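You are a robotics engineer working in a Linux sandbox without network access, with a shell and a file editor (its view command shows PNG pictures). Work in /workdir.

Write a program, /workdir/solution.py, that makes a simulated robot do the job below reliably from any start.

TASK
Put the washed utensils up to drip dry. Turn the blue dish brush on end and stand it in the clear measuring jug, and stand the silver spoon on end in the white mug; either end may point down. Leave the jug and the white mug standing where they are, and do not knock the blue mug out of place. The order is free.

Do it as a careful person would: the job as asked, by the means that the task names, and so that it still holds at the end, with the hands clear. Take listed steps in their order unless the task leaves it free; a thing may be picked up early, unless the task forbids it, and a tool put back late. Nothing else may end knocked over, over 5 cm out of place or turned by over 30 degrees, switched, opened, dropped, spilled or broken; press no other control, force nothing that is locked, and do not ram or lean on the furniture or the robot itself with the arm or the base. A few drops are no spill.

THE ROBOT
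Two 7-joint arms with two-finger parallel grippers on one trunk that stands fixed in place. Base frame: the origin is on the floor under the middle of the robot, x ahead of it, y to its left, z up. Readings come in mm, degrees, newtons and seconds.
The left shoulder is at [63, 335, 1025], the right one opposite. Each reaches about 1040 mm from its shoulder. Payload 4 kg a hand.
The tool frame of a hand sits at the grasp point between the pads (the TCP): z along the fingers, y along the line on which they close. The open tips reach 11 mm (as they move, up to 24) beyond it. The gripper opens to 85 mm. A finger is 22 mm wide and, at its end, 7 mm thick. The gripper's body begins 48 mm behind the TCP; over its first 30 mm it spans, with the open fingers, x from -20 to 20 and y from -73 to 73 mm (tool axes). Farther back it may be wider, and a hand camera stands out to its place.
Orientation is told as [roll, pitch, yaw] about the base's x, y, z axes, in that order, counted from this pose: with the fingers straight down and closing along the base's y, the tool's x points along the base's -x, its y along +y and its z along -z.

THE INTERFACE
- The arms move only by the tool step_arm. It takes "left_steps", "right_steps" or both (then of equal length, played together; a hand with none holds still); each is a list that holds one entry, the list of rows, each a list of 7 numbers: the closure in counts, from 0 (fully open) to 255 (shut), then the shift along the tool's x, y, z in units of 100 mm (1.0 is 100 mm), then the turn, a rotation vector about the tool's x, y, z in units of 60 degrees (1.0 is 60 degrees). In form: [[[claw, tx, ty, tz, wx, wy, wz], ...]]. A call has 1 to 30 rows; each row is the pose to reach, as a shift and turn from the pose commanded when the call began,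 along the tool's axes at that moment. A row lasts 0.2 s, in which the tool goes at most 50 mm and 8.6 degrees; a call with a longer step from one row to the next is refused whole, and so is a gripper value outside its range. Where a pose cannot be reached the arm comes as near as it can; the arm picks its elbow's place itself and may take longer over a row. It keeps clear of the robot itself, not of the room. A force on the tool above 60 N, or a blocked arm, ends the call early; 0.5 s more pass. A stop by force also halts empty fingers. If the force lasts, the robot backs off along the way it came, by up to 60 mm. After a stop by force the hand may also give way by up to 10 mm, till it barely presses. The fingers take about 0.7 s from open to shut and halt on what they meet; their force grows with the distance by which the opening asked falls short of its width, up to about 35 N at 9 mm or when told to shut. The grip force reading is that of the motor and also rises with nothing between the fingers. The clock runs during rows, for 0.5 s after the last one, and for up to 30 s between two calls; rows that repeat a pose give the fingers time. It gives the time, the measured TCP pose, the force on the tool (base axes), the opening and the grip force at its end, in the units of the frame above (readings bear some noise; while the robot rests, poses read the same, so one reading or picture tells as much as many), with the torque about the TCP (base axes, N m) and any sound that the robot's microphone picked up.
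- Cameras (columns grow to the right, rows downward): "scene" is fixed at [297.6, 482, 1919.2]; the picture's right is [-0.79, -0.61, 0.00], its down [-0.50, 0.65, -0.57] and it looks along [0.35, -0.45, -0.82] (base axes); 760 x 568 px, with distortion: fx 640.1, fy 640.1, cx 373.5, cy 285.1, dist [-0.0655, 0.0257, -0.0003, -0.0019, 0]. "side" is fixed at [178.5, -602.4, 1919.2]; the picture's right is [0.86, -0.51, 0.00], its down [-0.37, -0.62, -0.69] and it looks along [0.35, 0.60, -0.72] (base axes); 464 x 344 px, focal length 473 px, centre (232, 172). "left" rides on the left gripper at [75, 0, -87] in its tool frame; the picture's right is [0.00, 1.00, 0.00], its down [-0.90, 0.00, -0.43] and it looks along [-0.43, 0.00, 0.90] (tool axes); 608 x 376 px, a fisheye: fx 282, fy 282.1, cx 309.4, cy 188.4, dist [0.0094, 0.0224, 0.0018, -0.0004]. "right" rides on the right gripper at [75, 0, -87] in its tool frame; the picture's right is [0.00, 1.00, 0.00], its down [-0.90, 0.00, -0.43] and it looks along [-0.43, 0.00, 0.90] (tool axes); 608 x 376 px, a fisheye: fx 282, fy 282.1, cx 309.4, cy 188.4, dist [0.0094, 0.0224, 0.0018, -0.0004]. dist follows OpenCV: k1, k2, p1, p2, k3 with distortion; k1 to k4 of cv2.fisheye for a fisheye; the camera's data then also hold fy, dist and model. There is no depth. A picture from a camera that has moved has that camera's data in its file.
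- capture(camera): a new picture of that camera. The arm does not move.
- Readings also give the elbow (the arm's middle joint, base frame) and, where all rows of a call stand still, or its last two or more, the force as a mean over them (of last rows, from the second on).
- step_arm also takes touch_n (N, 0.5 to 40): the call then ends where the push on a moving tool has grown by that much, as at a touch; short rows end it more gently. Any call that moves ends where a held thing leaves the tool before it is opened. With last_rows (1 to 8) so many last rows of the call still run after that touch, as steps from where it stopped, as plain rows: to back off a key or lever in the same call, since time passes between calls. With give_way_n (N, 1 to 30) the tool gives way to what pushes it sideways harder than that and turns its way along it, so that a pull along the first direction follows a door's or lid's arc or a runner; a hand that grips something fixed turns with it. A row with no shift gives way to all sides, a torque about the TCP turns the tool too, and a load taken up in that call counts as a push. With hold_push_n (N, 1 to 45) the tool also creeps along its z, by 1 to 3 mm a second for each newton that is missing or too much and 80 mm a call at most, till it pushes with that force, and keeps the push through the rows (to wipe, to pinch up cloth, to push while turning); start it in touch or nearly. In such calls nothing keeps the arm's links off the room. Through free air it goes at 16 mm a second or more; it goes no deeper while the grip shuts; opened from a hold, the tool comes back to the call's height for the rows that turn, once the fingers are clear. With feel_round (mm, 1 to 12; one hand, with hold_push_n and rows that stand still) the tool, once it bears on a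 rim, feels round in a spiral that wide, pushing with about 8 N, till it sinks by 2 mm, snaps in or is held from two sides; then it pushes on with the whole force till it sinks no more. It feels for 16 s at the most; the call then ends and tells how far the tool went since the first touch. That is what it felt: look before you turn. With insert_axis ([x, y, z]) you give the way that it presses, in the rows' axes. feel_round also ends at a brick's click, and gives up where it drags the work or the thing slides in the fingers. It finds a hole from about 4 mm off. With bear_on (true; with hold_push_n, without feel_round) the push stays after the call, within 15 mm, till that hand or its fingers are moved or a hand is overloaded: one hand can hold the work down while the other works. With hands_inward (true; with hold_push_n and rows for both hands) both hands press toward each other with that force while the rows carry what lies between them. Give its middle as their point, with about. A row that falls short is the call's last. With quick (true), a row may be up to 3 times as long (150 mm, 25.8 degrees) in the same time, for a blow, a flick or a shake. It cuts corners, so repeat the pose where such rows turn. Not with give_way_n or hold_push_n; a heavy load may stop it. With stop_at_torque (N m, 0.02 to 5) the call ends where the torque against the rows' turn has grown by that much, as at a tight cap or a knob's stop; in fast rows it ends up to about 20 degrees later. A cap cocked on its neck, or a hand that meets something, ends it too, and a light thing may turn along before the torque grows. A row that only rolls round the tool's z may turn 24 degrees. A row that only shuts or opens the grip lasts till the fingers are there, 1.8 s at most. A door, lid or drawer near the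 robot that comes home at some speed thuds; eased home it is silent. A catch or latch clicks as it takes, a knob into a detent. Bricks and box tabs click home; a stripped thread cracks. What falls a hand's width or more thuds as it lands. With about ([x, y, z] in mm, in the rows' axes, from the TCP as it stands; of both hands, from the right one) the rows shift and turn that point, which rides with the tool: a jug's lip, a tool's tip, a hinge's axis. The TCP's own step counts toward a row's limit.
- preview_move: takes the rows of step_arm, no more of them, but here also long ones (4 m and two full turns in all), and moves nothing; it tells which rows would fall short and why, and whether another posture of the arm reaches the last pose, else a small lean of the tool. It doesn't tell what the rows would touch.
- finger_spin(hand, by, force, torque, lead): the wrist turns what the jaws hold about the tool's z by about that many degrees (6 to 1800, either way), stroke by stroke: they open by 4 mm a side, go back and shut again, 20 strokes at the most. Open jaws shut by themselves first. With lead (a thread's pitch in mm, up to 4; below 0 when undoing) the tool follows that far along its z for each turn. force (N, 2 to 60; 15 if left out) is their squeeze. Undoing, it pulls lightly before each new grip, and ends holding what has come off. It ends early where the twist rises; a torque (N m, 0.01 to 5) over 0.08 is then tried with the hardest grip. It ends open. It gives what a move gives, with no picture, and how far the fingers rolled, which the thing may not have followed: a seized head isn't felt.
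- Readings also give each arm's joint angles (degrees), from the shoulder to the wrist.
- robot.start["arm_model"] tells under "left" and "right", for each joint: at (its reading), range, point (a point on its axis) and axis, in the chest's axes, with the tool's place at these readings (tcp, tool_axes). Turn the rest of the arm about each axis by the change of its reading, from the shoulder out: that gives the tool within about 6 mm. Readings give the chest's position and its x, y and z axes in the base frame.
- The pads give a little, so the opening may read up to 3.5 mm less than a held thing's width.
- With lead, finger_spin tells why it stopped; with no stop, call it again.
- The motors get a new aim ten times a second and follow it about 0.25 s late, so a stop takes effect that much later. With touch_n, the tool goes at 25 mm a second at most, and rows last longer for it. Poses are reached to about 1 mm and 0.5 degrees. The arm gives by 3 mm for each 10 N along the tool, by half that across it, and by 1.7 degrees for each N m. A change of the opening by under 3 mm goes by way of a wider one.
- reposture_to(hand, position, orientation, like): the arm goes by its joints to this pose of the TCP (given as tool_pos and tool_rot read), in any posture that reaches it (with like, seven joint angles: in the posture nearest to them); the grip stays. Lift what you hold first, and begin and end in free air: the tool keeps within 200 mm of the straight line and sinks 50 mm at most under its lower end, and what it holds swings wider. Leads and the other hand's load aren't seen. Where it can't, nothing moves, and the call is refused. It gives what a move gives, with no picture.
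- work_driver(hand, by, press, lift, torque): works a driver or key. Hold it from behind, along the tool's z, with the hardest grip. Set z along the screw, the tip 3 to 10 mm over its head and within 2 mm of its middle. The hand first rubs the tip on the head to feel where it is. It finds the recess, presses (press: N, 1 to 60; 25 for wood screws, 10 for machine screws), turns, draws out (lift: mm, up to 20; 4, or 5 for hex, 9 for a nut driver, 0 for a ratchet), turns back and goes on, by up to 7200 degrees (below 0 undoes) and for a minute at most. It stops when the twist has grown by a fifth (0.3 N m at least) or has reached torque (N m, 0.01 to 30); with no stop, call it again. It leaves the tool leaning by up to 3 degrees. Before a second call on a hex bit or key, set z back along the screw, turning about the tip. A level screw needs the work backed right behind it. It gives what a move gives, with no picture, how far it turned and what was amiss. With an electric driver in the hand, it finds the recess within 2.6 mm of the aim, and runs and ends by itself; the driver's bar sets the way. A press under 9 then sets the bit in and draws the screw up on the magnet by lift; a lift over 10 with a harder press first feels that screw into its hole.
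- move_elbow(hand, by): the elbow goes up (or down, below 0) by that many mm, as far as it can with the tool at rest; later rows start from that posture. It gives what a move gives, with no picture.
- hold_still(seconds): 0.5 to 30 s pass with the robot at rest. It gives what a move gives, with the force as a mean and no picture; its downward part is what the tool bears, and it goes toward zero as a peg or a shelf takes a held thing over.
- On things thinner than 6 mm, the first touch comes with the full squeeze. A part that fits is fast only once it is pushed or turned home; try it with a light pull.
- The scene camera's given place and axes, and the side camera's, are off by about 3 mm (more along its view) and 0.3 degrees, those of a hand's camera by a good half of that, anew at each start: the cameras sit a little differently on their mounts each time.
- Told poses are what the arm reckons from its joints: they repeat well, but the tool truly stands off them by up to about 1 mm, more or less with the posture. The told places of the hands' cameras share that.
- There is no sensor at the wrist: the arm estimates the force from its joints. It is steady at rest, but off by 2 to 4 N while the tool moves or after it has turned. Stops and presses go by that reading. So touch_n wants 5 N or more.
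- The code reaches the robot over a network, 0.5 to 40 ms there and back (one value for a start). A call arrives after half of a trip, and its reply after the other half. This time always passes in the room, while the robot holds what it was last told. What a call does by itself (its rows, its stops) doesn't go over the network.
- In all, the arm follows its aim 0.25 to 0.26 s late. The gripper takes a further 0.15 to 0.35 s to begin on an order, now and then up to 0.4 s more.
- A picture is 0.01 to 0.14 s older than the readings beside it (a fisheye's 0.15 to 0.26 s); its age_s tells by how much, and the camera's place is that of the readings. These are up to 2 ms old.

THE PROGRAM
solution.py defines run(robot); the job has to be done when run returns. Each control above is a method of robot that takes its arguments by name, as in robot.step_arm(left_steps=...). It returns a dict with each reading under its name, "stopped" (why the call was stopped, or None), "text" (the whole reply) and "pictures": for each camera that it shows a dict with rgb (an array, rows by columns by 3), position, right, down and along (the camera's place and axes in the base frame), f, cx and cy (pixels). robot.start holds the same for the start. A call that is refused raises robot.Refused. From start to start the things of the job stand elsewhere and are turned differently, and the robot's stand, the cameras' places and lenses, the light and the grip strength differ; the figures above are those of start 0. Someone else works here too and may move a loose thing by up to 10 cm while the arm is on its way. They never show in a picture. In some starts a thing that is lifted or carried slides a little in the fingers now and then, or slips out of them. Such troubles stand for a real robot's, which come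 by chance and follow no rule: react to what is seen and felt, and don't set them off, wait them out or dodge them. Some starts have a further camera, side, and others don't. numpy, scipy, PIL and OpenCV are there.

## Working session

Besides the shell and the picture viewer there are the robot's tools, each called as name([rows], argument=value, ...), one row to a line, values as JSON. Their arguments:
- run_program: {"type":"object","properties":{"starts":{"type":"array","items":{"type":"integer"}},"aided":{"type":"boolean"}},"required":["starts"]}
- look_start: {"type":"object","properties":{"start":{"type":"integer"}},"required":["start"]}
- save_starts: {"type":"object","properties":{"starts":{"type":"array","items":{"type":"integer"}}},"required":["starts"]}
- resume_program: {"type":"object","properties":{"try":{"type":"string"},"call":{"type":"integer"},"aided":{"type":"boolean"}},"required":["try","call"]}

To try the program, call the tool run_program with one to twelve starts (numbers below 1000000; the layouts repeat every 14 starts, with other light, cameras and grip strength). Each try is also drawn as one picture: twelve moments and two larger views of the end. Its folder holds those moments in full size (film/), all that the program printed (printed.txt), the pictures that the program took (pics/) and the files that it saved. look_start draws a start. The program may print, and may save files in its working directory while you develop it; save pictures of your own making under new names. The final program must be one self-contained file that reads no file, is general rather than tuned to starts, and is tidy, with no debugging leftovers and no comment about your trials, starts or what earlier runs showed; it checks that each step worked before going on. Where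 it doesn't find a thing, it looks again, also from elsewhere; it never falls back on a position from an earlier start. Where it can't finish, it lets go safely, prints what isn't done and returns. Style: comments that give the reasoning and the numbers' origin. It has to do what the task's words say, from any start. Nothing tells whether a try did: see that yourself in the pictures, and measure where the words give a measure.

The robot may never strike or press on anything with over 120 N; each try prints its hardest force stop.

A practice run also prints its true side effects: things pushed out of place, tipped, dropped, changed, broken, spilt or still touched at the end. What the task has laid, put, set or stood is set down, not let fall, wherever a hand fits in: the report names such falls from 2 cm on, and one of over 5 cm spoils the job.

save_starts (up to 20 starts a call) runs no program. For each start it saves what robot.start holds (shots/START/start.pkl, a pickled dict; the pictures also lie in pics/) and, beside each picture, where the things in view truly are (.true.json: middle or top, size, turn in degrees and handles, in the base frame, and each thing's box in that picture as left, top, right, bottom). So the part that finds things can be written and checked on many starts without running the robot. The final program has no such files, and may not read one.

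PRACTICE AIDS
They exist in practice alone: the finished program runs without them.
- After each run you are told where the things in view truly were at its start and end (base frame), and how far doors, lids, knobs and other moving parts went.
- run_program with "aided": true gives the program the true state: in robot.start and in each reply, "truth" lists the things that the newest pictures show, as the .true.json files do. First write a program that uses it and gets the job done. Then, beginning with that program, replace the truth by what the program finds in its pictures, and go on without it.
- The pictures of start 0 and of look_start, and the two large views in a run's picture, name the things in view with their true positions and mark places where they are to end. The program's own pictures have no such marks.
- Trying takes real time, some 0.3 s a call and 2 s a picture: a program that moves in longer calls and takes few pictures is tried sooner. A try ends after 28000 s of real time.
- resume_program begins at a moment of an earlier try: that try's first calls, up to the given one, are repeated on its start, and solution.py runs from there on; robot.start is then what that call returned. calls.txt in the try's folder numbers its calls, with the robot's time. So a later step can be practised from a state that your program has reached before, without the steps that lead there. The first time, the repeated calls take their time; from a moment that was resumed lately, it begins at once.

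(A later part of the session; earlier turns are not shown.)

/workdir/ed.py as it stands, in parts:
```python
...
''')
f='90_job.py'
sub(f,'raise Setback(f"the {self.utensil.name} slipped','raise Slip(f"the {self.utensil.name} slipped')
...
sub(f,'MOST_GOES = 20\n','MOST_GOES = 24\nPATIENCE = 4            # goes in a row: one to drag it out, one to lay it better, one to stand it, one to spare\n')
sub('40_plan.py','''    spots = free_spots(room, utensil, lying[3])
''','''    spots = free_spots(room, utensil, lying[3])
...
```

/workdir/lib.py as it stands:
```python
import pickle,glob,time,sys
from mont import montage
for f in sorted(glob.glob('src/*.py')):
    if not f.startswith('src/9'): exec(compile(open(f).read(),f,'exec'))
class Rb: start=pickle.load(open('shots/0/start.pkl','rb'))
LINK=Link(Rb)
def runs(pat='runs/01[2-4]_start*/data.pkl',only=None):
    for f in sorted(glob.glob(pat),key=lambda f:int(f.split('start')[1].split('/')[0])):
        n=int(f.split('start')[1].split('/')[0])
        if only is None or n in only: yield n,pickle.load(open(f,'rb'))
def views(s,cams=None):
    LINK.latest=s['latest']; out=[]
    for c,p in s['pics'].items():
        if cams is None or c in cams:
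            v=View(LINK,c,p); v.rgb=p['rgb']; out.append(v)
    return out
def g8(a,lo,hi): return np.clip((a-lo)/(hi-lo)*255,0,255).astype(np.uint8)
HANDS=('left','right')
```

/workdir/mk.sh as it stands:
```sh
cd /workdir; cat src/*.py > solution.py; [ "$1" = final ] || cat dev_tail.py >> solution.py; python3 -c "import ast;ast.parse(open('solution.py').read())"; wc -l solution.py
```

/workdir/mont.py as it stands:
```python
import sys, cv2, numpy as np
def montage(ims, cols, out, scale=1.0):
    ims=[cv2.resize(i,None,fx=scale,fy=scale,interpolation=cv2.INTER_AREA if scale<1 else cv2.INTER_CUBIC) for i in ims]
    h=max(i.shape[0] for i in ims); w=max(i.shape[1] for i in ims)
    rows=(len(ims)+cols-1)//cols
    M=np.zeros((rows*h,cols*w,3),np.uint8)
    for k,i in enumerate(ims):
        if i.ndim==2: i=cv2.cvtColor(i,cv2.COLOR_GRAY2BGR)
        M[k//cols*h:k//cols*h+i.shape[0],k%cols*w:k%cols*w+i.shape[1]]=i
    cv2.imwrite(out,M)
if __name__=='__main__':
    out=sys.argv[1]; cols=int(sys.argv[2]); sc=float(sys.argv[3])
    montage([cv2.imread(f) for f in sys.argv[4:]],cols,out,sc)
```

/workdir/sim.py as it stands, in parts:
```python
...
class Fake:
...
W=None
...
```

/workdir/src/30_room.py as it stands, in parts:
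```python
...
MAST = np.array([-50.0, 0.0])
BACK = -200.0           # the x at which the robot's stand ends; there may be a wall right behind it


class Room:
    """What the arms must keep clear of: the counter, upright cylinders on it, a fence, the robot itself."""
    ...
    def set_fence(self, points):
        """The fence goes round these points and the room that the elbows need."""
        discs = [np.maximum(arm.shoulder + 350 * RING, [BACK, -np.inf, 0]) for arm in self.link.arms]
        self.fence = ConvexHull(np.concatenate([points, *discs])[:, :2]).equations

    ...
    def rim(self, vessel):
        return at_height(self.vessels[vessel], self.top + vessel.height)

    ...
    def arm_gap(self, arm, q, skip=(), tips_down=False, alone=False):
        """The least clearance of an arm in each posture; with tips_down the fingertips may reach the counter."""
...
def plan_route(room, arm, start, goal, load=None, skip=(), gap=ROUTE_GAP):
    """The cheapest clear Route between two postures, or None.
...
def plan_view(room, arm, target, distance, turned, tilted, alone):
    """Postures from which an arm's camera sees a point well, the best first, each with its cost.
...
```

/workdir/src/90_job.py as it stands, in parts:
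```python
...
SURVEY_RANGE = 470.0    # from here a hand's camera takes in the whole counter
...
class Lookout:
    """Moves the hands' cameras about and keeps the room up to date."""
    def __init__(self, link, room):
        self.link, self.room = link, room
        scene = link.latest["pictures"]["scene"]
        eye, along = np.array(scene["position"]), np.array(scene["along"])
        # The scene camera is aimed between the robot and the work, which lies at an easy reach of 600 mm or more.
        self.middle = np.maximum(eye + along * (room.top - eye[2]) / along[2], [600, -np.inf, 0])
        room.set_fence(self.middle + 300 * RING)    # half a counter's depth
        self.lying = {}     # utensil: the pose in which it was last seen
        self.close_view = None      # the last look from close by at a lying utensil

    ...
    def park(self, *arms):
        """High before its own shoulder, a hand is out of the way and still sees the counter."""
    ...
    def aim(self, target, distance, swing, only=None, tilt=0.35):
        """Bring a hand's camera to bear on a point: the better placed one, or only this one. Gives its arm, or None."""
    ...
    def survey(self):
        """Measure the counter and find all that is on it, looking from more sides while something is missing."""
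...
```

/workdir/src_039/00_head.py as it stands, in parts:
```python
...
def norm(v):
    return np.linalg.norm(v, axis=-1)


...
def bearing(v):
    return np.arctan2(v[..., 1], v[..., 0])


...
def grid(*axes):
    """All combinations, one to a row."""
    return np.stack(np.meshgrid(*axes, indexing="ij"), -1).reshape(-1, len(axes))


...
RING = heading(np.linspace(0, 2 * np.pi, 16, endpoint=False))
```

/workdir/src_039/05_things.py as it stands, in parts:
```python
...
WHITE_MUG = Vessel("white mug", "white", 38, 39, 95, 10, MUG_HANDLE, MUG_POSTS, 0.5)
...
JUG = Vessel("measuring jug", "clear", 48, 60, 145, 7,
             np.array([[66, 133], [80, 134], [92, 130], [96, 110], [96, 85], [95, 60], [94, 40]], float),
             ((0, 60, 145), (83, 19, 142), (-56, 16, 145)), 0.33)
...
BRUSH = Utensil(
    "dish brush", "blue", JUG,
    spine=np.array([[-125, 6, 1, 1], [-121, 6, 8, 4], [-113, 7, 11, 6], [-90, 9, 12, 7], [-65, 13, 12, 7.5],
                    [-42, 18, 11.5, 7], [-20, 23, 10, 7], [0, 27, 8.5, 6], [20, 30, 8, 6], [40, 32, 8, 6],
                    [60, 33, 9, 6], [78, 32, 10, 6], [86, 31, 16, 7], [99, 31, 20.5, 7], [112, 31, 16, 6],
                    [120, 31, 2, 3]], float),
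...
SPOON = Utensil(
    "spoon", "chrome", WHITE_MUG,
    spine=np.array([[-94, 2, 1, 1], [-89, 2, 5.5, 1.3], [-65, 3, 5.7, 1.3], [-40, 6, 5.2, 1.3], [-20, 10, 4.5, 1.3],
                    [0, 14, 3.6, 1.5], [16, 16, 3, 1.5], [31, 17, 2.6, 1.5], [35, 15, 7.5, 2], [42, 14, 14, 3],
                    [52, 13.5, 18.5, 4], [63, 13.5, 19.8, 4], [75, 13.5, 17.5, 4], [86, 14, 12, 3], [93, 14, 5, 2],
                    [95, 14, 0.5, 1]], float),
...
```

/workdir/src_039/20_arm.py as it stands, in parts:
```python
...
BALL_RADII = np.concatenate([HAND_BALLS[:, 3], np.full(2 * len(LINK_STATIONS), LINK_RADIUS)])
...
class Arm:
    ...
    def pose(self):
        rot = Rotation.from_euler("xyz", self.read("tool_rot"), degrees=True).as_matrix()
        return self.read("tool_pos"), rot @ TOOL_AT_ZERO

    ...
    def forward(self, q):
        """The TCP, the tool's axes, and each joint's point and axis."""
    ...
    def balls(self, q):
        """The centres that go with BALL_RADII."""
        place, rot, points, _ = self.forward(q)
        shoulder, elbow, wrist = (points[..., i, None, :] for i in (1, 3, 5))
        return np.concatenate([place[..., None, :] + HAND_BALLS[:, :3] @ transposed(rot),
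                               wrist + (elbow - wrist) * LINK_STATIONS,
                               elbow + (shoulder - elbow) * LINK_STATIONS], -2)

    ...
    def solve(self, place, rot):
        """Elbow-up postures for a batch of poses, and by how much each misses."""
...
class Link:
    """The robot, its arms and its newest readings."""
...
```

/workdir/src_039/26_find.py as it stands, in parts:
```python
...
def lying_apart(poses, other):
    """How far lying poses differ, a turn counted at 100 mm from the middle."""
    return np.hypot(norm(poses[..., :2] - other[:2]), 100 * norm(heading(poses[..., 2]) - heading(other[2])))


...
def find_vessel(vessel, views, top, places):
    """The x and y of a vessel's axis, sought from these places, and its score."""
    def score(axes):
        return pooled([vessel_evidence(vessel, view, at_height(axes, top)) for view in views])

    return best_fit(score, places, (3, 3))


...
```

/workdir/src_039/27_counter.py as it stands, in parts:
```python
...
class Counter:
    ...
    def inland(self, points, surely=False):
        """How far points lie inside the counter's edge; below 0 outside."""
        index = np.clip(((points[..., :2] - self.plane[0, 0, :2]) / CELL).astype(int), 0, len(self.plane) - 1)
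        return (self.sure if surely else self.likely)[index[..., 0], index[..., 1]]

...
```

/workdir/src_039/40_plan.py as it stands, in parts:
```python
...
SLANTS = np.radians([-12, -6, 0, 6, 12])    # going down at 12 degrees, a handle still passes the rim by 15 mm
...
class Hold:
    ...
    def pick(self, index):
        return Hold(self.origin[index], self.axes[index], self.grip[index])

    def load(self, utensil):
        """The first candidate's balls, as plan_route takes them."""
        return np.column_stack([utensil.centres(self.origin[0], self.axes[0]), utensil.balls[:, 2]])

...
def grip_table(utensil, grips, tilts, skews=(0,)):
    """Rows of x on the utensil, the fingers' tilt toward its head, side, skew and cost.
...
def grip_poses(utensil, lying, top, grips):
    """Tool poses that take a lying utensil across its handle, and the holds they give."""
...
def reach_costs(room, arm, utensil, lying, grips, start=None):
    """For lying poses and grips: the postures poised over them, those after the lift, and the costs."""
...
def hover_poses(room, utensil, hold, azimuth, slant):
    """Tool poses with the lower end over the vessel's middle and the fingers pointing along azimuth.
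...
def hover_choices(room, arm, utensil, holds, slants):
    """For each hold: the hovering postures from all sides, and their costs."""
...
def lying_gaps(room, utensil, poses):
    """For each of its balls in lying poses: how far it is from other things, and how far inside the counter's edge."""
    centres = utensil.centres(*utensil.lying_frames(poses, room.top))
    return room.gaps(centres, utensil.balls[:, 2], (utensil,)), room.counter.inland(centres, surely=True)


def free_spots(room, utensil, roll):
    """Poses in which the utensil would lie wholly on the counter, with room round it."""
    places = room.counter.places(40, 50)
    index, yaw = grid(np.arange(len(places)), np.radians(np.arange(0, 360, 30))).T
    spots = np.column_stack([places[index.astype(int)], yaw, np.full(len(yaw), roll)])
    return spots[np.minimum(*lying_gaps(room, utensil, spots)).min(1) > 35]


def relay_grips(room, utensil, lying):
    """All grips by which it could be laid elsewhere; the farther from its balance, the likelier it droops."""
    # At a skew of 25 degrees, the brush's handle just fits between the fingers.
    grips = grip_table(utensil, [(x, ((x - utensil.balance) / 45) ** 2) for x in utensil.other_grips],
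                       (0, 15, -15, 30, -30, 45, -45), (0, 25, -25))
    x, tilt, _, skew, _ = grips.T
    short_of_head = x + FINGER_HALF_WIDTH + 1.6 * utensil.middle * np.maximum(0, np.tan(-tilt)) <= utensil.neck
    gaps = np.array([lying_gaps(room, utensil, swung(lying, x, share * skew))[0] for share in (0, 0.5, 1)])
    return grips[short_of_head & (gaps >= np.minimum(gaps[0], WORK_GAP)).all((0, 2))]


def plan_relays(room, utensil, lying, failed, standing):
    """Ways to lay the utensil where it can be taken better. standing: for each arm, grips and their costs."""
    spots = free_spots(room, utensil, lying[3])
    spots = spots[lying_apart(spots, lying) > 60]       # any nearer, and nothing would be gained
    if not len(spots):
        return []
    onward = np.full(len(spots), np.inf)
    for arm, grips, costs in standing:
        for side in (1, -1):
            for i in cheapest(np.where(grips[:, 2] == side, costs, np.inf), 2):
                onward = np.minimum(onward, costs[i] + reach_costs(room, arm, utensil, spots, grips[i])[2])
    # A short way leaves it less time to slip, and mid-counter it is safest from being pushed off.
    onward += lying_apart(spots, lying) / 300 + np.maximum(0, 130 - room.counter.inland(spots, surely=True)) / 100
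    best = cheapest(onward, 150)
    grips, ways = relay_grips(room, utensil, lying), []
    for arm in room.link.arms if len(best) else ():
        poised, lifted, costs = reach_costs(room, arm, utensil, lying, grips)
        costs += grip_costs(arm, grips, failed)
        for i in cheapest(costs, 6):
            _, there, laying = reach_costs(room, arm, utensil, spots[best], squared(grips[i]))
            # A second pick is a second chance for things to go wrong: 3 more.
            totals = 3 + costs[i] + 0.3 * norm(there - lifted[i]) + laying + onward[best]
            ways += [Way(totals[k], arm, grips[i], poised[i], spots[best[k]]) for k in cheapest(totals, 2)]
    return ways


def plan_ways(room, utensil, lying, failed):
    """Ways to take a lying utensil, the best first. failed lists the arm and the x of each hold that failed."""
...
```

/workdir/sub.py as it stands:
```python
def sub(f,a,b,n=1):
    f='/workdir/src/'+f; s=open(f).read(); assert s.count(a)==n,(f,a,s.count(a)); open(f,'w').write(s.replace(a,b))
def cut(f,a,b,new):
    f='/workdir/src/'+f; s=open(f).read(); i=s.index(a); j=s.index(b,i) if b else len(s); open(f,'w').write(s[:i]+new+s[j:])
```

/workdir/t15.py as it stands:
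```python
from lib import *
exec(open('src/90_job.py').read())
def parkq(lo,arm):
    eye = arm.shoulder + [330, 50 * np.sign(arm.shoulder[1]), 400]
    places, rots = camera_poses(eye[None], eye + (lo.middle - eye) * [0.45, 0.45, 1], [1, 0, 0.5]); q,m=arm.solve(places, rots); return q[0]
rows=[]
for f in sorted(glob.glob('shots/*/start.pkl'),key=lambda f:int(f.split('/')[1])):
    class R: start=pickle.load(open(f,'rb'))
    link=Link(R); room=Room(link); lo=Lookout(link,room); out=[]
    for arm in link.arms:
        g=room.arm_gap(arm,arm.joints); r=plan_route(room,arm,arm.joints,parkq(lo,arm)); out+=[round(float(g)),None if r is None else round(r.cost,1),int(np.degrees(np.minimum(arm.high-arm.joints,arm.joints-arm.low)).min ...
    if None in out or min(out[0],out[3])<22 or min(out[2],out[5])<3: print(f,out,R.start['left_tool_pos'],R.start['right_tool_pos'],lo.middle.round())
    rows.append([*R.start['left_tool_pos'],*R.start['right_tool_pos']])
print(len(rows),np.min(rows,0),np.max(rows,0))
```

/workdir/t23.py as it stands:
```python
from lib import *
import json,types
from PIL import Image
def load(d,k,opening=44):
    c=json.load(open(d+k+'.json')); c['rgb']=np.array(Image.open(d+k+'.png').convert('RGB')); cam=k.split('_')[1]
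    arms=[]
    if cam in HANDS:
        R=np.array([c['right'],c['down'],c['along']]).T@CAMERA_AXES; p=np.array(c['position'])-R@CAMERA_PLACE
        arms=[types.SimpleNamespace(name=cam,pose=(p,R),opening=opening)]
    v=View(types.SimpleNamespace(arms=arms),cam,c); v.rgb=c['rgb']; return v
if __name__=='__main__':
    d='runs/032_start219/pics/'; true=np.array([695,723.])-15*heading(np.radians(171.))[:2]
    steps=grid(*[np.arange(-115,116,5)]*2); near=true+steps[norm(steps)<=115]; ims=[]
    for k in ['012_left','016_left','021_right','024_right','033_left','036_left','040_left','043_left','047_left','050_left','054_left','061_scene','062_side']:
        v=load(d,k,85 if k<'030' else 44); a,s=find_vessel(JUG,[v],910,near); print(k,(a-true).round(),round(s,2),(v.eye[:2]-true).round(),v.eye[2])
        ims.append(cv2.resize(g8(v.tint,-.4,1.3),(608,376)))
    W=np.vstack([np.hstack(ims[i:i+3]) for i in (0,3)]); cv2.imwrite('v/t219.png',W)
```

```bash
cd /workdir; export OMP_NUM_THREADS=1; python3 - <<'E'
import json,numpy as np,cv2
c=json.load(open('runs/039_start233/pics/000_scene.json')); K=np.array([[c['f'],0,c['cx']],[0,c['fy'],c['cy']],[0,0,1]])
def at(px,z):
    u=cv2.undistortPoints(np.array(px,float).reshape(-1,1,2),K,np.array(c['dist'],float))[:,0]
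    d=u[:,:1]*np.array(c['right'])+u[:,1:]*np.array(c['down'])+np.array(c['along']); e=np.array(c['position']); return (e+((z-e[2])/d[:,2])[:,None]*d).round()
print('platform',at([[5,453],[52,523],[186,353]],750)); print('foot',at([[168,508],[185,465],[268,447],[305,468],[298,530],[245,566]],25)); print('skirting',at([[50,552],[160,468]],0))
E
timeout 280 python3 t15.py
cat > t27.py <<'E'
from sim import *
import sim,re
res=[]
files=sorted(glob.glob('shots/*/start.pkl'),key=lambda f:int(f.split('/')[1]))[int(sys.argv[1])::2]
for f in files:
    n=int(f.split('/')[1]); W=sim.W=Fake(n,0); st=pickle.load(open(f,'rb'))
    W.q={a:np.radians(st[a+'_joint angles']) for a in W.q}; W.start={**st,**W.readings()}
    link=Link(W); lo=Lookout(link,Room(link)); seen=[]; ext=[]
    v=Lookout.views
    def views(s,*a,**k): seen.append(len(a)); return v(s,*a,**k)
    lo.views=types.MethodType(views,lo); rd=W.readings
    def readings():
        for a in W.link.arms: c=a.balls(W.q[a.name]); ext.append([(c[:,0]-BALL_RADII).min(),(c[:,0]+BALL_RADII).max(),(c[:,1]+BALL_RADII).max(),(c[:,1]-BALL_RADII).min()])
        return rd()
    W.readings=readings; lo.survey(); e=np.array(ext); res.append([len(seen),e[:,0].min(),e[:,1].max(),e[:,2].max(),e[:,3].min()])
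    if len(seen)<5 or n%14==9: print(n,np.round(res[-1]))
print(np.min(res,0).round(),np.max(res,0).round())
E
(timeout 280 python3 t27.py 0 > v/t27a.txt 2>&1 &); timeout 280 python3 t27.py 1; sleep 5; cat v/t27a.txt
```

```text
platform [[ -77. -466.  750.]
 [ 168. -458.  750.]
 [ -54.   -7.  750.]]
foot [[-174. -190.   25.]
 [-281.  -55.   25.]
 [-121.  209.   25.]
 [  49.  247.   25.]
 [ 212.   74.   25.]
 [ 182. -123.   25.]]
skirting [[-333. -548.    0.]
 [-356. -123.    0.]]
shots/0/start.pkl [69, np.float64(2.2), 5, -42, np.float64(3.8), 5] [349.0, 141.5, 1246.2] [314.0, -570.9, 1246.0] [729. -74. 900.]
shots/7/start.pkl [69, np.float64(2.4), 2, 69, np.float64(2.3), 6] [369.8, 65.3, 1246.4] [320.9, -196.4, 1245.7] [ 600. -198.  900.]
shots/9/start.pkl [69, np.float64(2.8), 0, -47, np.float64(3.2), 20] [318.5, 331.5, 1245.9] [374.2, -335.5, 1129.5] [600. 309. 900.]
shots/14/start.pkl [69, np.float64(2.2), 5, -60, np.float64(6.7), 5] [356.7, 118.9, 1246.1] [314.2, -571.1, 1245.9] [617. 210. 900.]
shots/15/start.pkl [55, np.float64(2.2), 4, 55, np.float64(2.5), 1] [364.9, 89.9, 1246.0] [342.4, -158.2, 1269.3] [ 770. -365.  900.]
shots/17/start.pkl [69, np.float64(2.2), 5, 73, np.float64(2.6), 1] [359.9, 109.8, 1246.4] [326.1, -187.2, 1270.7] [600. -97. 900.]
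shots/21/start.pkl [73, np.float64(2.5), 0, 69, np.float64(2.3), 6] [358.3, 115.4, 1268.4] [316.0, -204.4, 1246.2] [600.  49. 900.]
shots/22/start.pkl [73, np.float64(2.5), 0, 69, np.float64(2.5), 5] [348.6, 141.2, 1271.4] [348.5, -139.1, 1245.7] [600. 294. 900.]
shots/23/start.pkl [69, np.float64(2.7), 3, -48, np.float64(4.5), 21] [258.1, 380.4, 1245.9] [373.8, -335.4, 1129.3] [600. 381. 900.]
shots/27/start.pkl [73, np.float64(2.6), 0, 69, np.float64(2.2), 5] [333.2, 174.5, 1273.0] [347.9, -142.7, 1245.8] [635. -42. 900.]
shots/31/start.pkl [69, np.float64(2.3), 4, 73, np.float64(2.7), 0] [359.6, 110.3, 1246.3] [321.8, -194.3, 1276.4] [ 600. -221.  900.]
shots/37/start.pkl [69, np.float64(2.8), 4, -48, np.float64(3.5), 20] [278.6, 365.7, 1245.7] [373.6, -335.4, 1128.9] [600. 379. 900.]
shots/40/start.pkl [66, np.float64(2.2), 4, 66, np.float64(2.5), 2] [364.7, 91.1, 1246.4] [336.9, -167.7, 1265.9] [600.  21. 900.]
shots/42/start.pkl [69, np.float64(2.2), 5, -61, np.float64(5.5), 5] [358.9, 113.4, 1246.1] [313.5, -570.7, 1246.0] [600. 125. 900.]
shots/45/start.pkl [57, np.float64(2.2), 2, 57, np.float64(2.2), 6] [369.6, 66.3, 1246.5] [329.1, -181.8, 1246.1] [668.  83. 900.]
shots/47/start.pkl [65, np.float64(2.2), 5, 65, np.float64(2.7), 0] [357.4, 118.5, 1245.9] [348.7, -141.2, 1269.4] [600. 266. 900.]
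shots/51/start.pkl [69, np.float64(2.7), 3, -48, np.float64(4.3), 21] [259.5, 380.0, 1245.8] [373.6, -335.3, 1129.4] [600. 326. 900.]
shots/52/start.pkl [73, np.float64(2.5), 1, 73, np.float64(2.5), 1] [333.8, 173.5, 1271.1] [338.6, -164.2, 1271.2] [618. -80. 900.]
shots/65/start.pkl [69, np.float64(2.8), 0, -48, np.float64(4.7), 21] [320.0, 329.7, 1246.4] [373.4, -335.4, 1129.3] [600. 482. 900.]
shots/79/start.pkl [69, np.float64(2.6), 2, -48, np.float64(3.6), 20] [252.1, 385.3, 1246.1] [373.7, -335.3, 1129.3] [600. 432. 900.]
shots/93/start.pkl [69, np.float64(3.2), 5, -48, np.float64(4.3), 21] [314.9, 335.3, 1246.3] [373.6, -335.6, 1129.5] [600. 317. 900.]
shots/107/start.pkl [69, np.float64(2.9), 2, -48, np.float64(3.3), 20] [306.8, 342.7, 1245.9] [374.0, -335.5, 1129.3] [600. 317. 900.]
shots/1000/start.pkl [59, np.float64(2.5), 0, 59, np.float64(2.2), 6] [364.6, 92.5, 1267.0] [340.4, -159.7, 1246.1] [ 600. -120.  900.]
shots/1003/start.pkl [69, np.float64(2.9), 2, -48, np.float64(4.4), 21] [301.0, 347.8, 1246.0] [373.4, -335.4, 1129.0] [600. 331. 900.]
shots/1005/start.pkl [63, np.float64(2.2), 5, 63, np.float64(2.7), 0] [355.6, 122.8, 1245.8] [351.4, -133.9, 1274.1] [600. 232. 900.]
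shots/1008/start.pkl [69, np.float64(2.2), 5, -61, np.float64(5.0), 5] [351.0, 135.9, 1246.0] [314.0, -570.6, 1246.0] [600.  48. 900.]
shots/1009/start.pkl [73, np.float64(2.6), 0, 68, np.float64(2.3), 6] [358.7, 112.0, 1271.9] [332.1, -175.1, 1245.5] [ 600. -207.  900.]
shots/1011/start.pkl [69, np.float64(2.3), 2, 70, np.float64(2.3), 5] [371.3, 61.2, 1246.1] [314.6, -206.5, 1247.0] [600. 157. 900.]
shots/1015/start.pkl [69, np.float64(2.2), 5, 73, np.float64(2.5), 2] [354.4, 126.5, 1246.1] [330.8, -179.1, 1266.9] [ 600. -138.  900.]
shots/1016/start.pkl [69, np.float64(2.2), 6, 73, np.float64(2.6), 0] [338.2, 164.7, 1245.9] [328.2, -183.5, 1276.3] [600. -49. 900.]
shots/1017/start.pkl [69, np.float64(2.9), 0, -48, np.float64(4.4), 21] [294.6, 352.7, 1246.0] [373.4, -335.2, 1129.1] [600. 339. 900.]
shots/1018/start.pkl [51, np.float64(2.6), 0, 51, np.float64(2.8), 5] [352.1, 129.9, 1274.6] [358.9, -113.0, 1246.2] [600. 394. 900.]
80 [ 252.1   61.2 1245.4  311.2 -571.1 1128.9] [ 371.3  385.3 1274.6  374.2 -104.2 1276.4]
9 [   5. -127.  631.  554. -566.]
23 [   5. -137.  658.  552. -550.]
37 [   5. -137.  659.  552. -565.]
51 [   5. -137.  658.  552. -550.]
79 [   5. -138.  632.  551. -566.]
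107 [   5. -132.  631.  551. -565.]
1003 [   3. -136.  579.  551. -551.]
1017 [   3. -136.  579.  551. -550.]
[   3. -154.  579.  455. -566.] [   5. -116.  720.  554. -457.]
65 [   5. -126.  658.  549. -555.]
93 [   5. -136.  658.  552. -550.]
[   5. -152.  658.  455. -644.] [   5. -118.  715.  552. -455.]
```

```bash
cd /workdir; export OMP_NUM_THREADS=1; python3 - <<'E'
from sub import *
sub('30_room.py','''BACK = -200.0           # the x at which the robot's stand ends; there may be a wall right behind it
''','''BACK = -200.0           # up to this x, an elbow is still over the stand's foot; behind that there may be a wall
''')
sub('90_job.py','''        room.set_fence(self.middle + 300 * RING)    # half a counter's depth
''','''        # Until the counter is mapped, the hands keep to where they are and to half its depth round that place.
        room.set_fence(np.concatenate([self.middle + 300 * RING, *(arm.pose[0] + 130 * RING for arm in link.arms)]))
''')
E
cat > t28.py <<'E'
from sim import *
import sim
for n in (1003,1017):
    W=sim.W=Fake(n,0); st=pickle.load(open('shots/%d/start.pkl'%n,'rb'))
    W.q={a:np.radians(st[a+'_joint angles']) for a in W.q}; W.start={**st,**W.readings()}
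    link=Link(W); room=Room(link); lo=Lookout(link,room); lo.park(*link.arms)
    for arm in link.arms:
        print(arm.name,arm.pose[0],np.degrees(arm.joints).round())
        for sw in (-.8,.8):
            ch=plan_view(room,arm,W.counter.middle,SURVEY_RANGE,sw,.35,False); print(sw,[(round(c,1),a.forward(q)[0].round().tolist(),plan_route(room,a,a.joints,q) is not None) for c,a,q in ch[:3]])
            print(lo.aim(W.counter.middle,SURVEY_RANGE,sw,arm))
        lo.park(arm)
E
python3 t28.py
```

```text
left [ 374.9  375.6 1310.4] [-27. -19.  -1.  83. -18.  84.  23.]
-0.8 [(np.float64(0.6), [526.0, 469.0, 1255.0], True), (np.float64(0.8), [528.0, 455.0, 1257.0], True), (np.float64(0.8), [547.0, 495.0, 1258.0], True)]
<sim.Arm object at 0x7fb03016ad50>
0.8 [(np.float64(0.6), [544.0, 380.0, 1255.0], True), (np.float64(0.8), [540.0, 394.0, 1257.0], True), (np.float64(0.8), [580.0, 352.0, 1256.0], True)]
<sim.Arm object at 0x7fb03016ad50>
right [ 372.9 -328.5 1323.6] [-132.   29. -132.   85.  -12.   79.    6.]
-0.8 [(np.float64(1.8), [533.0, 293.0, 1224.0], True), (np.float64(2.2), [599.0, 266.0, 1223.0], False), (np.float64(2.3), [438.0, 187.0, 1267.0], True)]
<sim.Arm object at 0x7fb0301d1cd0>
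0.8 [(np.float64(1.4), [599.0, 266.0, 1223.0], True), (np.float64(1.5), [588.0, 273.0, 1226.0], True), (np.float64(1.8), [533.0, 293.0, 1224.0], True)]
<sim.Arm object at 0x7fb0301d1cd0>
left [ 375.1  376.  1310.4] [-28. -19.  -2.  83. -17.  84.  23.]
-0.8 [(np.float64(0.6), [526.0, 469.0, 1255.0], True), (np.float64(0.8), [528.0, 455.0, 1257.0], True), (np.float64(0.8), [547.0, 495.0, 1258.0], True)]
<sim.Arm object at 0x7fb0301a9ae0>
0.8 [(np.float64(0.6), [544.0, 380.0, 1255.0], True), (np.float64(0.8), [540.0, 394.0, 1257.0], True), (np.float64(0.8), [581.0, 352.0, 1256.0], True)]
<sim.Arm object at 0x7fb0301a9ae0>
right [ 373.1 -328.  1323.9] [-132.   29. -132.   85.  -13.   79.    6.]
-0.8 [(np.float64(1.8), [533.0, 293.0, 1224.0], True), (np.float64(2.2), [599.0, 266.0, 1223.0], False), (np.float64(2.3), [438.0, 187.0, 1267.0], True)]
<sim.Arm object at 0x7fb0301a9bf0>
0.8 [(np.float64(1.4), [599.0, 266.0, 1223.0], True), (np.float64(1.5), [588.0, 273.0, 1226.0], True), (np.float64(1.8), [533.0, 293.0, 1224.0], True)]
<sim.Arm object at 0x7fb0301a9bf0>
```

```bash
cd /workdir; export OMP_NUM_THREADS=1; (timeout 280 python3 t27.py 1 > v/t27a.txt 2>&1 &); cat > t29.py <<'E'
from t23 import *
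import os
d='runs/%s/pics/'%sys.argv[1]; c=np.array(eval(sys.argv[2]),float)
steps=grid(*[np.arange(-115,116,5)]*2); near=c+steps[norm(steps)<=115]
for f in sorted(glob.glob(d+'*_scene.png')):
    k=os.path.basename(f)[:-4]; k2='%03d_side'%(int(k[:3])+(k[:3]!='000'))
    V=[load(d,x) for x in (k,k2) if os.path.exists(d+x+'.png')]; a,s=find_vessel(JUG,V,910,near); print(k[:3],a.round(),round(s,2),end='; ')
E
python3 t29.py 039_start227 "(940,-158)"; echo; grep -n capture runs/039_start227/calls.txt | awk '{print $2}' | uniq | tr '\n' ' '; sleep 100; cat v/t27a.txt
```

```text
000 [ 942. -155.] 0.54; 041 [ 942. -155.] 0.54; 049 [ 942. -154.] 0.54; 071 [ 971. -165.] 0.53; 078 [ 970. -164.] 0.56; 099 [ 971. -165.] 0.54; 106 [ 971. -165.] 0.54; 128 [ 970. -165.] 0.55; 135 [ 970. -165.] 0.56; 158 [ 971. -165.] 0.54; 165 [ 970. -164.] 0.53; 180 [ 971. -164.] 0.4; 188 [ 970. -166.] 0.37; 197 [ 972. -165.] 0.46; 210 [ 972. -165.] 0.49; 216 [ 973. -163.] 0.49; 230 [ 972. -164.] 0.53; 238 [ 972. -165.] 0.49; 247 [ 972. -165.] 0.51; 255 [ 972. -164.] 0.46; 
13.2 13.3 18.6 22.3 30.1 33.1 62.3 71.9 72.0 72.1 90.0 90.1 114.9 124.5 124.6 124.7 142.9 143.0 143.1 169.0 177.8 177.9 178.0 195.5 195.6 222.8 232.6 232.7 232.8 251.5 251.6 285.9 295.1 295.2 295.3 316.3 316.4 351.4 351.5 351.6 368.3 368.4 383.2 383.3 383.4 385.8 392.8 402.4 402.5 402.6 420.0 420.1 445.9 446.0 446.1 459.2 459.3 475.1 475.2 478.9 485.5 485.6 485.7 488.6 9 [   5. -127.  631.  554. -566.]
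23 [   5. -137.  661.  552. -551.]
37 [   5. -137.  659.  552. -565.]
51 [   5. -137.  658.  552. -550.]
79 [   5. -138.  632.  551. -566.]
107 [   5. -132.  631.  551. -565.]
1003 [   5. -136.  658.  551. -551.]
1017 [   5. -136.  658.  551. -550.]
[   5. -154.  631.  455. -566.] [   5. -116.  720.  554. -457.]
```

View /workdir/runs/039_start227/film.png

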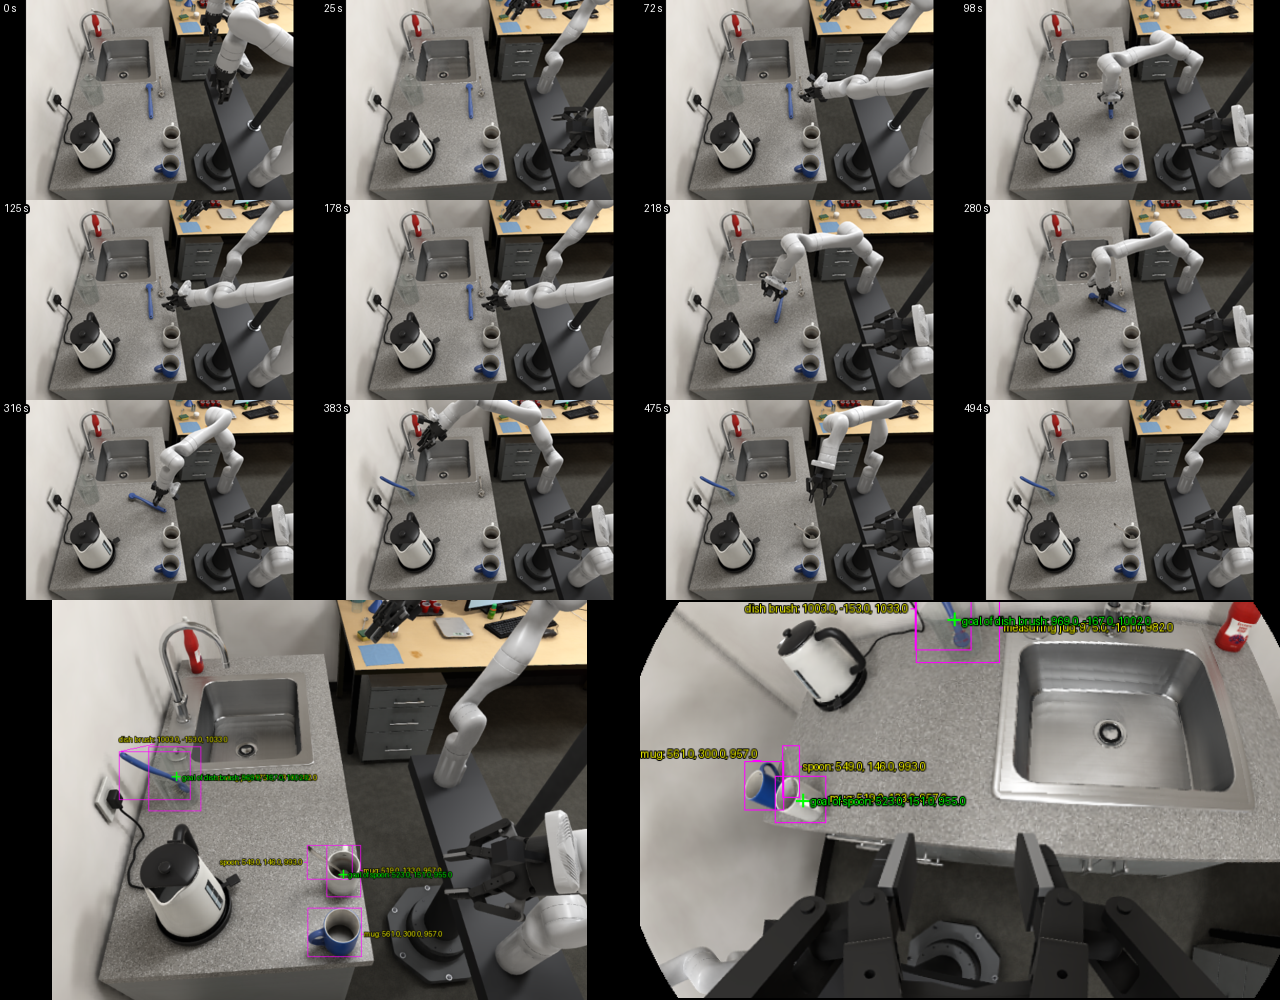

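```bash
cd /workdir; export OMP_NUM_THREADS=1; cat t16.py | head -50; python3 - <<'E'
import pickle
e=pickle.load(open('v/end_41.pkl','rb')); print({k:(v if k!='latest' else '') for k,v in e.items()})
E
```

```text
from sim import *
from mont import montage
def load(seed):
    e=pickle.load(open('v/end_%d.pkl'%seed,'rb')); F=Fake(e['n'],0); room=F.room; room.posts={}; room.standing=set(); F.link.latest=e['latest']
    for k,p in e['vessels'].items(): room.set_vessel(VS[k],p)
    for k,p in e['lying'].items(): room.set_lying(US[k],p)
    for k in e['standing']: room.set_standing(US[k])
    for a in F.link.arms: a.low,a.high=a.low+0.03,a.high-0.03
    room.set_counter(F.counter); return room,{US[k]:p for k,p in e['lying'].items()}
if __name__=='__main__':
  ims=[]
  for seed in eval(sys.argv[1]):
    room,L=load(seed); C=room.counter
    px=lambda p:(int((C.middle[1]+380-p[1])*.5),int((C.middle[0]+380-p[0])*.5))
    im=np.full((360,380,3),255,np.uint8)
    for m,col in((C.likely,235),(C.sure,205)):
        for p in C.plane[::2,::2][m[::2,::2]>0]: cv2.circle(im,px(p),1,(col,)*3,-1)
    for th,ps in room.posts.items():
        for x,y,r,h in ps: cv2.circle(im,px((x,y)),int(r*.5),(0,0,220) if th is SPOON else (0,140,0) if th is BRUSH else (255,120,60),1)
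    for u,l in L.items():
        ways=list(plan_ways(room,u,l,[])); g=relay_grips(room,u,l); gs=grip_table(u,u.grips,u.tilts); holds=grip_poses(u,l,910,gs)[2]
        out='%d %s %s roll%.0f ways%d spots%d'%(seed,u.name[0],l[:2].round(),np.degrees(l[3]),len(ways),len(free_spots(room,u,l[3])))
        for a in room.link.arms:
            out+=' | %s relaygrips %d/%d standable %d'%(a.name[0],np.isfinite(reach_costs(room,a,u,l,g)[2]).sum(),len(g),np.isfinite(hover_choices(room,a,u,holds,[0.])[1]).sum())
        print(out,[round(w.cost) for w in ways[:6]],flush=True)
    cv2.putText(im,str(seed),(5,20),0,.6,(0,0,0)); ims.append(im)
  montage(ims,3,'v/a.png')
{'n': 13, 'vessels': {'measuring jug': array([944.914574  , -97.49948565,   3.56047167]), 'white mug': array([656.0844691 , 140.49948964,   3.31199868]), 'blue mug': array([621.20203834, 408.69260087,   5.07890812]), 'kettle': array([885.97971423, 292.91541217,   4.6600291 ])}, 'lying': {'dish brush': array([744.21209618, -30.6604458 ,  -2.35898827,   0.        ])}, 'standing': ['spoon'], 'latest': ''}
```

```bash
cd /workdir; export OMP_NUM_THREADS=1; python3 t16.py "[41]"; cat > t30.py <<'E'
from t16 import *
room,L=load(41); u=BRUSH; l=L[u]
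gs=grip_table(u,u.grips,u.tilts); holds=grip_poses(u,l,910,gs)[2]
for label in ('spoon standing','no spoon','no mug'):
    if label=='no spoon': room.standing=set(); del room.posts[SPOON]
    if label=='no mug': del room.posts[WHITE_MUG]
    print(label,[(a.name,[int(np.isfinite(hover_choices(room,a,u,holds,[s])[1]).sum()) for s in SLANTS]) for a in room.link.arms])
for a in room.link.arms:
    az=bearing(room.rim(JUG)-a.shoulder)+np.radians(np.arange(-120,121,10)); h=holds.pick(np.zeros(len(az),int))
    P,R=hover_poses(room,u,h,az,np.zeros(len(az))); q,m=a.solve(P,R); print(a.name,m.round()[6:19],room.arm_gap(a,q,alone=True).round()[6:19])
E
python3 t30.py
```

```text
41 d [744. -31.] roll0 ways0 spots57 | l relaygrips 22/270 standable 0 | r relaygrips 72/270 standable 6 []
spoon standing [('left', [6, 2, 0, 0, 0]), ('right', [29, 18, 6, 10, 4])]
no spoon [('left', [11, 6, 0, 0, 0]), ('right', [36, 18, 6, 10, 4])]
no mug [('left', [19, 6, 0, 0, 0]), ('right', [36, 18, 6, 10, 4])]
left [925. 853. 438. 304. 126.  20.   0.   6. 215. 311. 512. 673. 693.] [-184. -165.  -12.  -12.  -40.   61.   56.   51.   63.   24.   18.   17.
   11.]
right [585. 536. 211.   0.   0.   0.   0.   0.   0.   0. 211. 421. 809.] [-129.  -63.  -16.   51.   48.   45.   30.   15.    2.  -45.  -96. -105.
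 -135.]
```

```bash
cd /workdir; export OMP_NUM_THREADS=1; cat > t31.py <<'E'
from t16 import *
import sim
room,L=load(41); u=BRUSH; l=L[u]
gs=grip_table(u,u.grips,u.tilts); holds=grip_poses(u,l,910,gs)[2]; a=room.link.arms[1]
c=hover_choices(room,a,u,holds,[0.,SLANTS[0]])[1].min(1); print(np.column_stack([gs[:,0],np.degrees(gs[:,1]),gs[:,2],c])[np.isfinite(c)].round(1))
for margin,pitch,inl,step in ((35,40,50,30),(20,40,50,30),(12,40,40,30),(35,30,50,20)):
    def fs(room, utensil, roll):
        places = room.counter.places(pitch, inl)
        index, yaw = grid(np.arange(len(places)), np.radians(np.arange(0, 360, step))).T
        spots = np.column_stack([places[index.astype(int)], yaw, np.full(len(yaw), roll)])
        return spots[np.minimum(*lying_gaps(room, utensil, spots)).min(1) > margin]
    sim.free_spots=fs; t=time.time(); S=fs(room,u,0); w=list(plan_ways(room,u,l,[]))
    on=np.min([reach_costs(room,a,u,S,g)[2] for g in gs[np.isfinite(c)]],0)
    print(margin,len(S),'onward ok',np.isfinite(on).sum(),[round(x.cost) for x in w[:5]],round(time.time()-t,1),w and w[0].spot.round(1))
E
python3 t31.py
```

```text
[[-53.   12.    1.    5.5]
 [-53.   12.   -1.    2.6]
 [-53.   22.    1.    5.7]
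 [-53.   22.   -1.    4.9]
 [-53.    2.    1.    7. ]
 [-53.    2.   -1.    7.8]
 [-53.   32.   -1.    5.6]
 [-70.   12.    1.    5.1]
 [-70.   12.   -1.    2.5]
 [-70.   22.    1.    5.2]
 [-70.   22.   -1.    4.2]
 [-70.    2.    1.    6.4]
 [-70.    2.   -1.    2.7]
 [-70.   32.   -1.    5.8]]
35 57 onward ok 25 [] 2.4 []
20 142 onward ok 62 [10, 10, 10, 11, 11] 3.2 [566.3 -36.7   2.1   0. ]
12 207 onward ok 89 [10, 10, 10, 10, 10] 3.7 [ 526.3 -116.7    4.7    0. ]
35 181 onward ok 77 [12, 12, 13, 13, 13] 3.5 [606.3 -36.7   2.4   0. ]
```

```bash
cd /workdir; export OMP_NUM_THREADS=1; python3 - <<'E'
from sub import *
cut('40_plan.py','def free_spots(','def relay_grips(','''def free_spots(room, utensil, lying):
    """Other poses in which the utensil would lie wholly on the counter, with room round it, and their costs."""
    places = room.counter.places(40, 50)
    index, yaw = grid(np.arange(len(places)), np.radians(np.arange(0, 360, 30))).T
    spots = np.column_stack([places[index.astype(int)], yaw, np.full(len(yaw), lying[3])])
    margins, apart = np.minimum(*lying_gaps(room, utensil, spots)).min(1), lying_apart(spots, lying)
    # A short way leaves it less time to slip, and mid-counter it is safest from being pushed off.
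    costs = (apart / 300 + np.maximum(0, 130 - room.counter.inland(spots, surely=True)) / 100
             + np.maximum(0, 35 - margins) / 4)
    good = (margins > 20) & (apart > 60)        # any nearer, and nothing would be gained
    return spots[good], costs[good]


''')
sub('40_plan.py','''    spots = free_spots(room, utensil, lying[3])
    spots = spots[lying_apart(spots, lying) > 60]       # any nearer, and nothing would be gained
''','''    spots, spot_costs = free_spots(room, utensil, lying)
''')
sub('40_plan.py','''    # A short way leaves it less time to slip, and mid-counter it is safest from being pushed off.
    onward += lying_apart(spots, lying) / 300 + np.maximum(0, 130 - room.counter.inland(spots, surely=True)) / 100
''','''    onward += spot_costs
''')
E
sh mk.sh final; python3 lint.py; (timeout 400 python3 sim.py 0 "[41,0,2,8]" &) ; timeout 400 python3 sim.py 0 "[9,10,12,13,7]"; sleep 45
```

```text
1858 solution.py
1859 lines; max 120
ok   41 L13 24s mv:spoon dl9 sr3 slip sl3  
ok   9 L9 46s dl5 slip dl7 slip dlR11 slip dl6 sl3 slip sl5  
ok   0 L0 29s drR9 dl4 sl3 slip sr3  
ok   2 L2 27s dlR8 dr3 sr3  
ok   8 L8 27s mv:mug dr5 mv:brush moved dr5 sl3  
ok   10 L10 88s dr10 slip dlR12 dr8 slip dr11 slip dr10 slip drR18 dr9 slip dlR14 dr10 slip sr3  
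ok   12 L12 20s dr5 sl3  
ok   13 L13 34s dl10 sr3 mv:spoon moved sr4 slip sl4 slip sr4  
ok   7 L7 47s dr7 slip drag? drR13 mv:spoon dr8 slip dr8 sr3  
```

```bash
cd /workdir; sh mk.sh final; cp solution.py sol_041.py; rm -rf src_041; cp -r src src_041; pgrep -fc sim.py
```

```text
1858 solution.py
0
```

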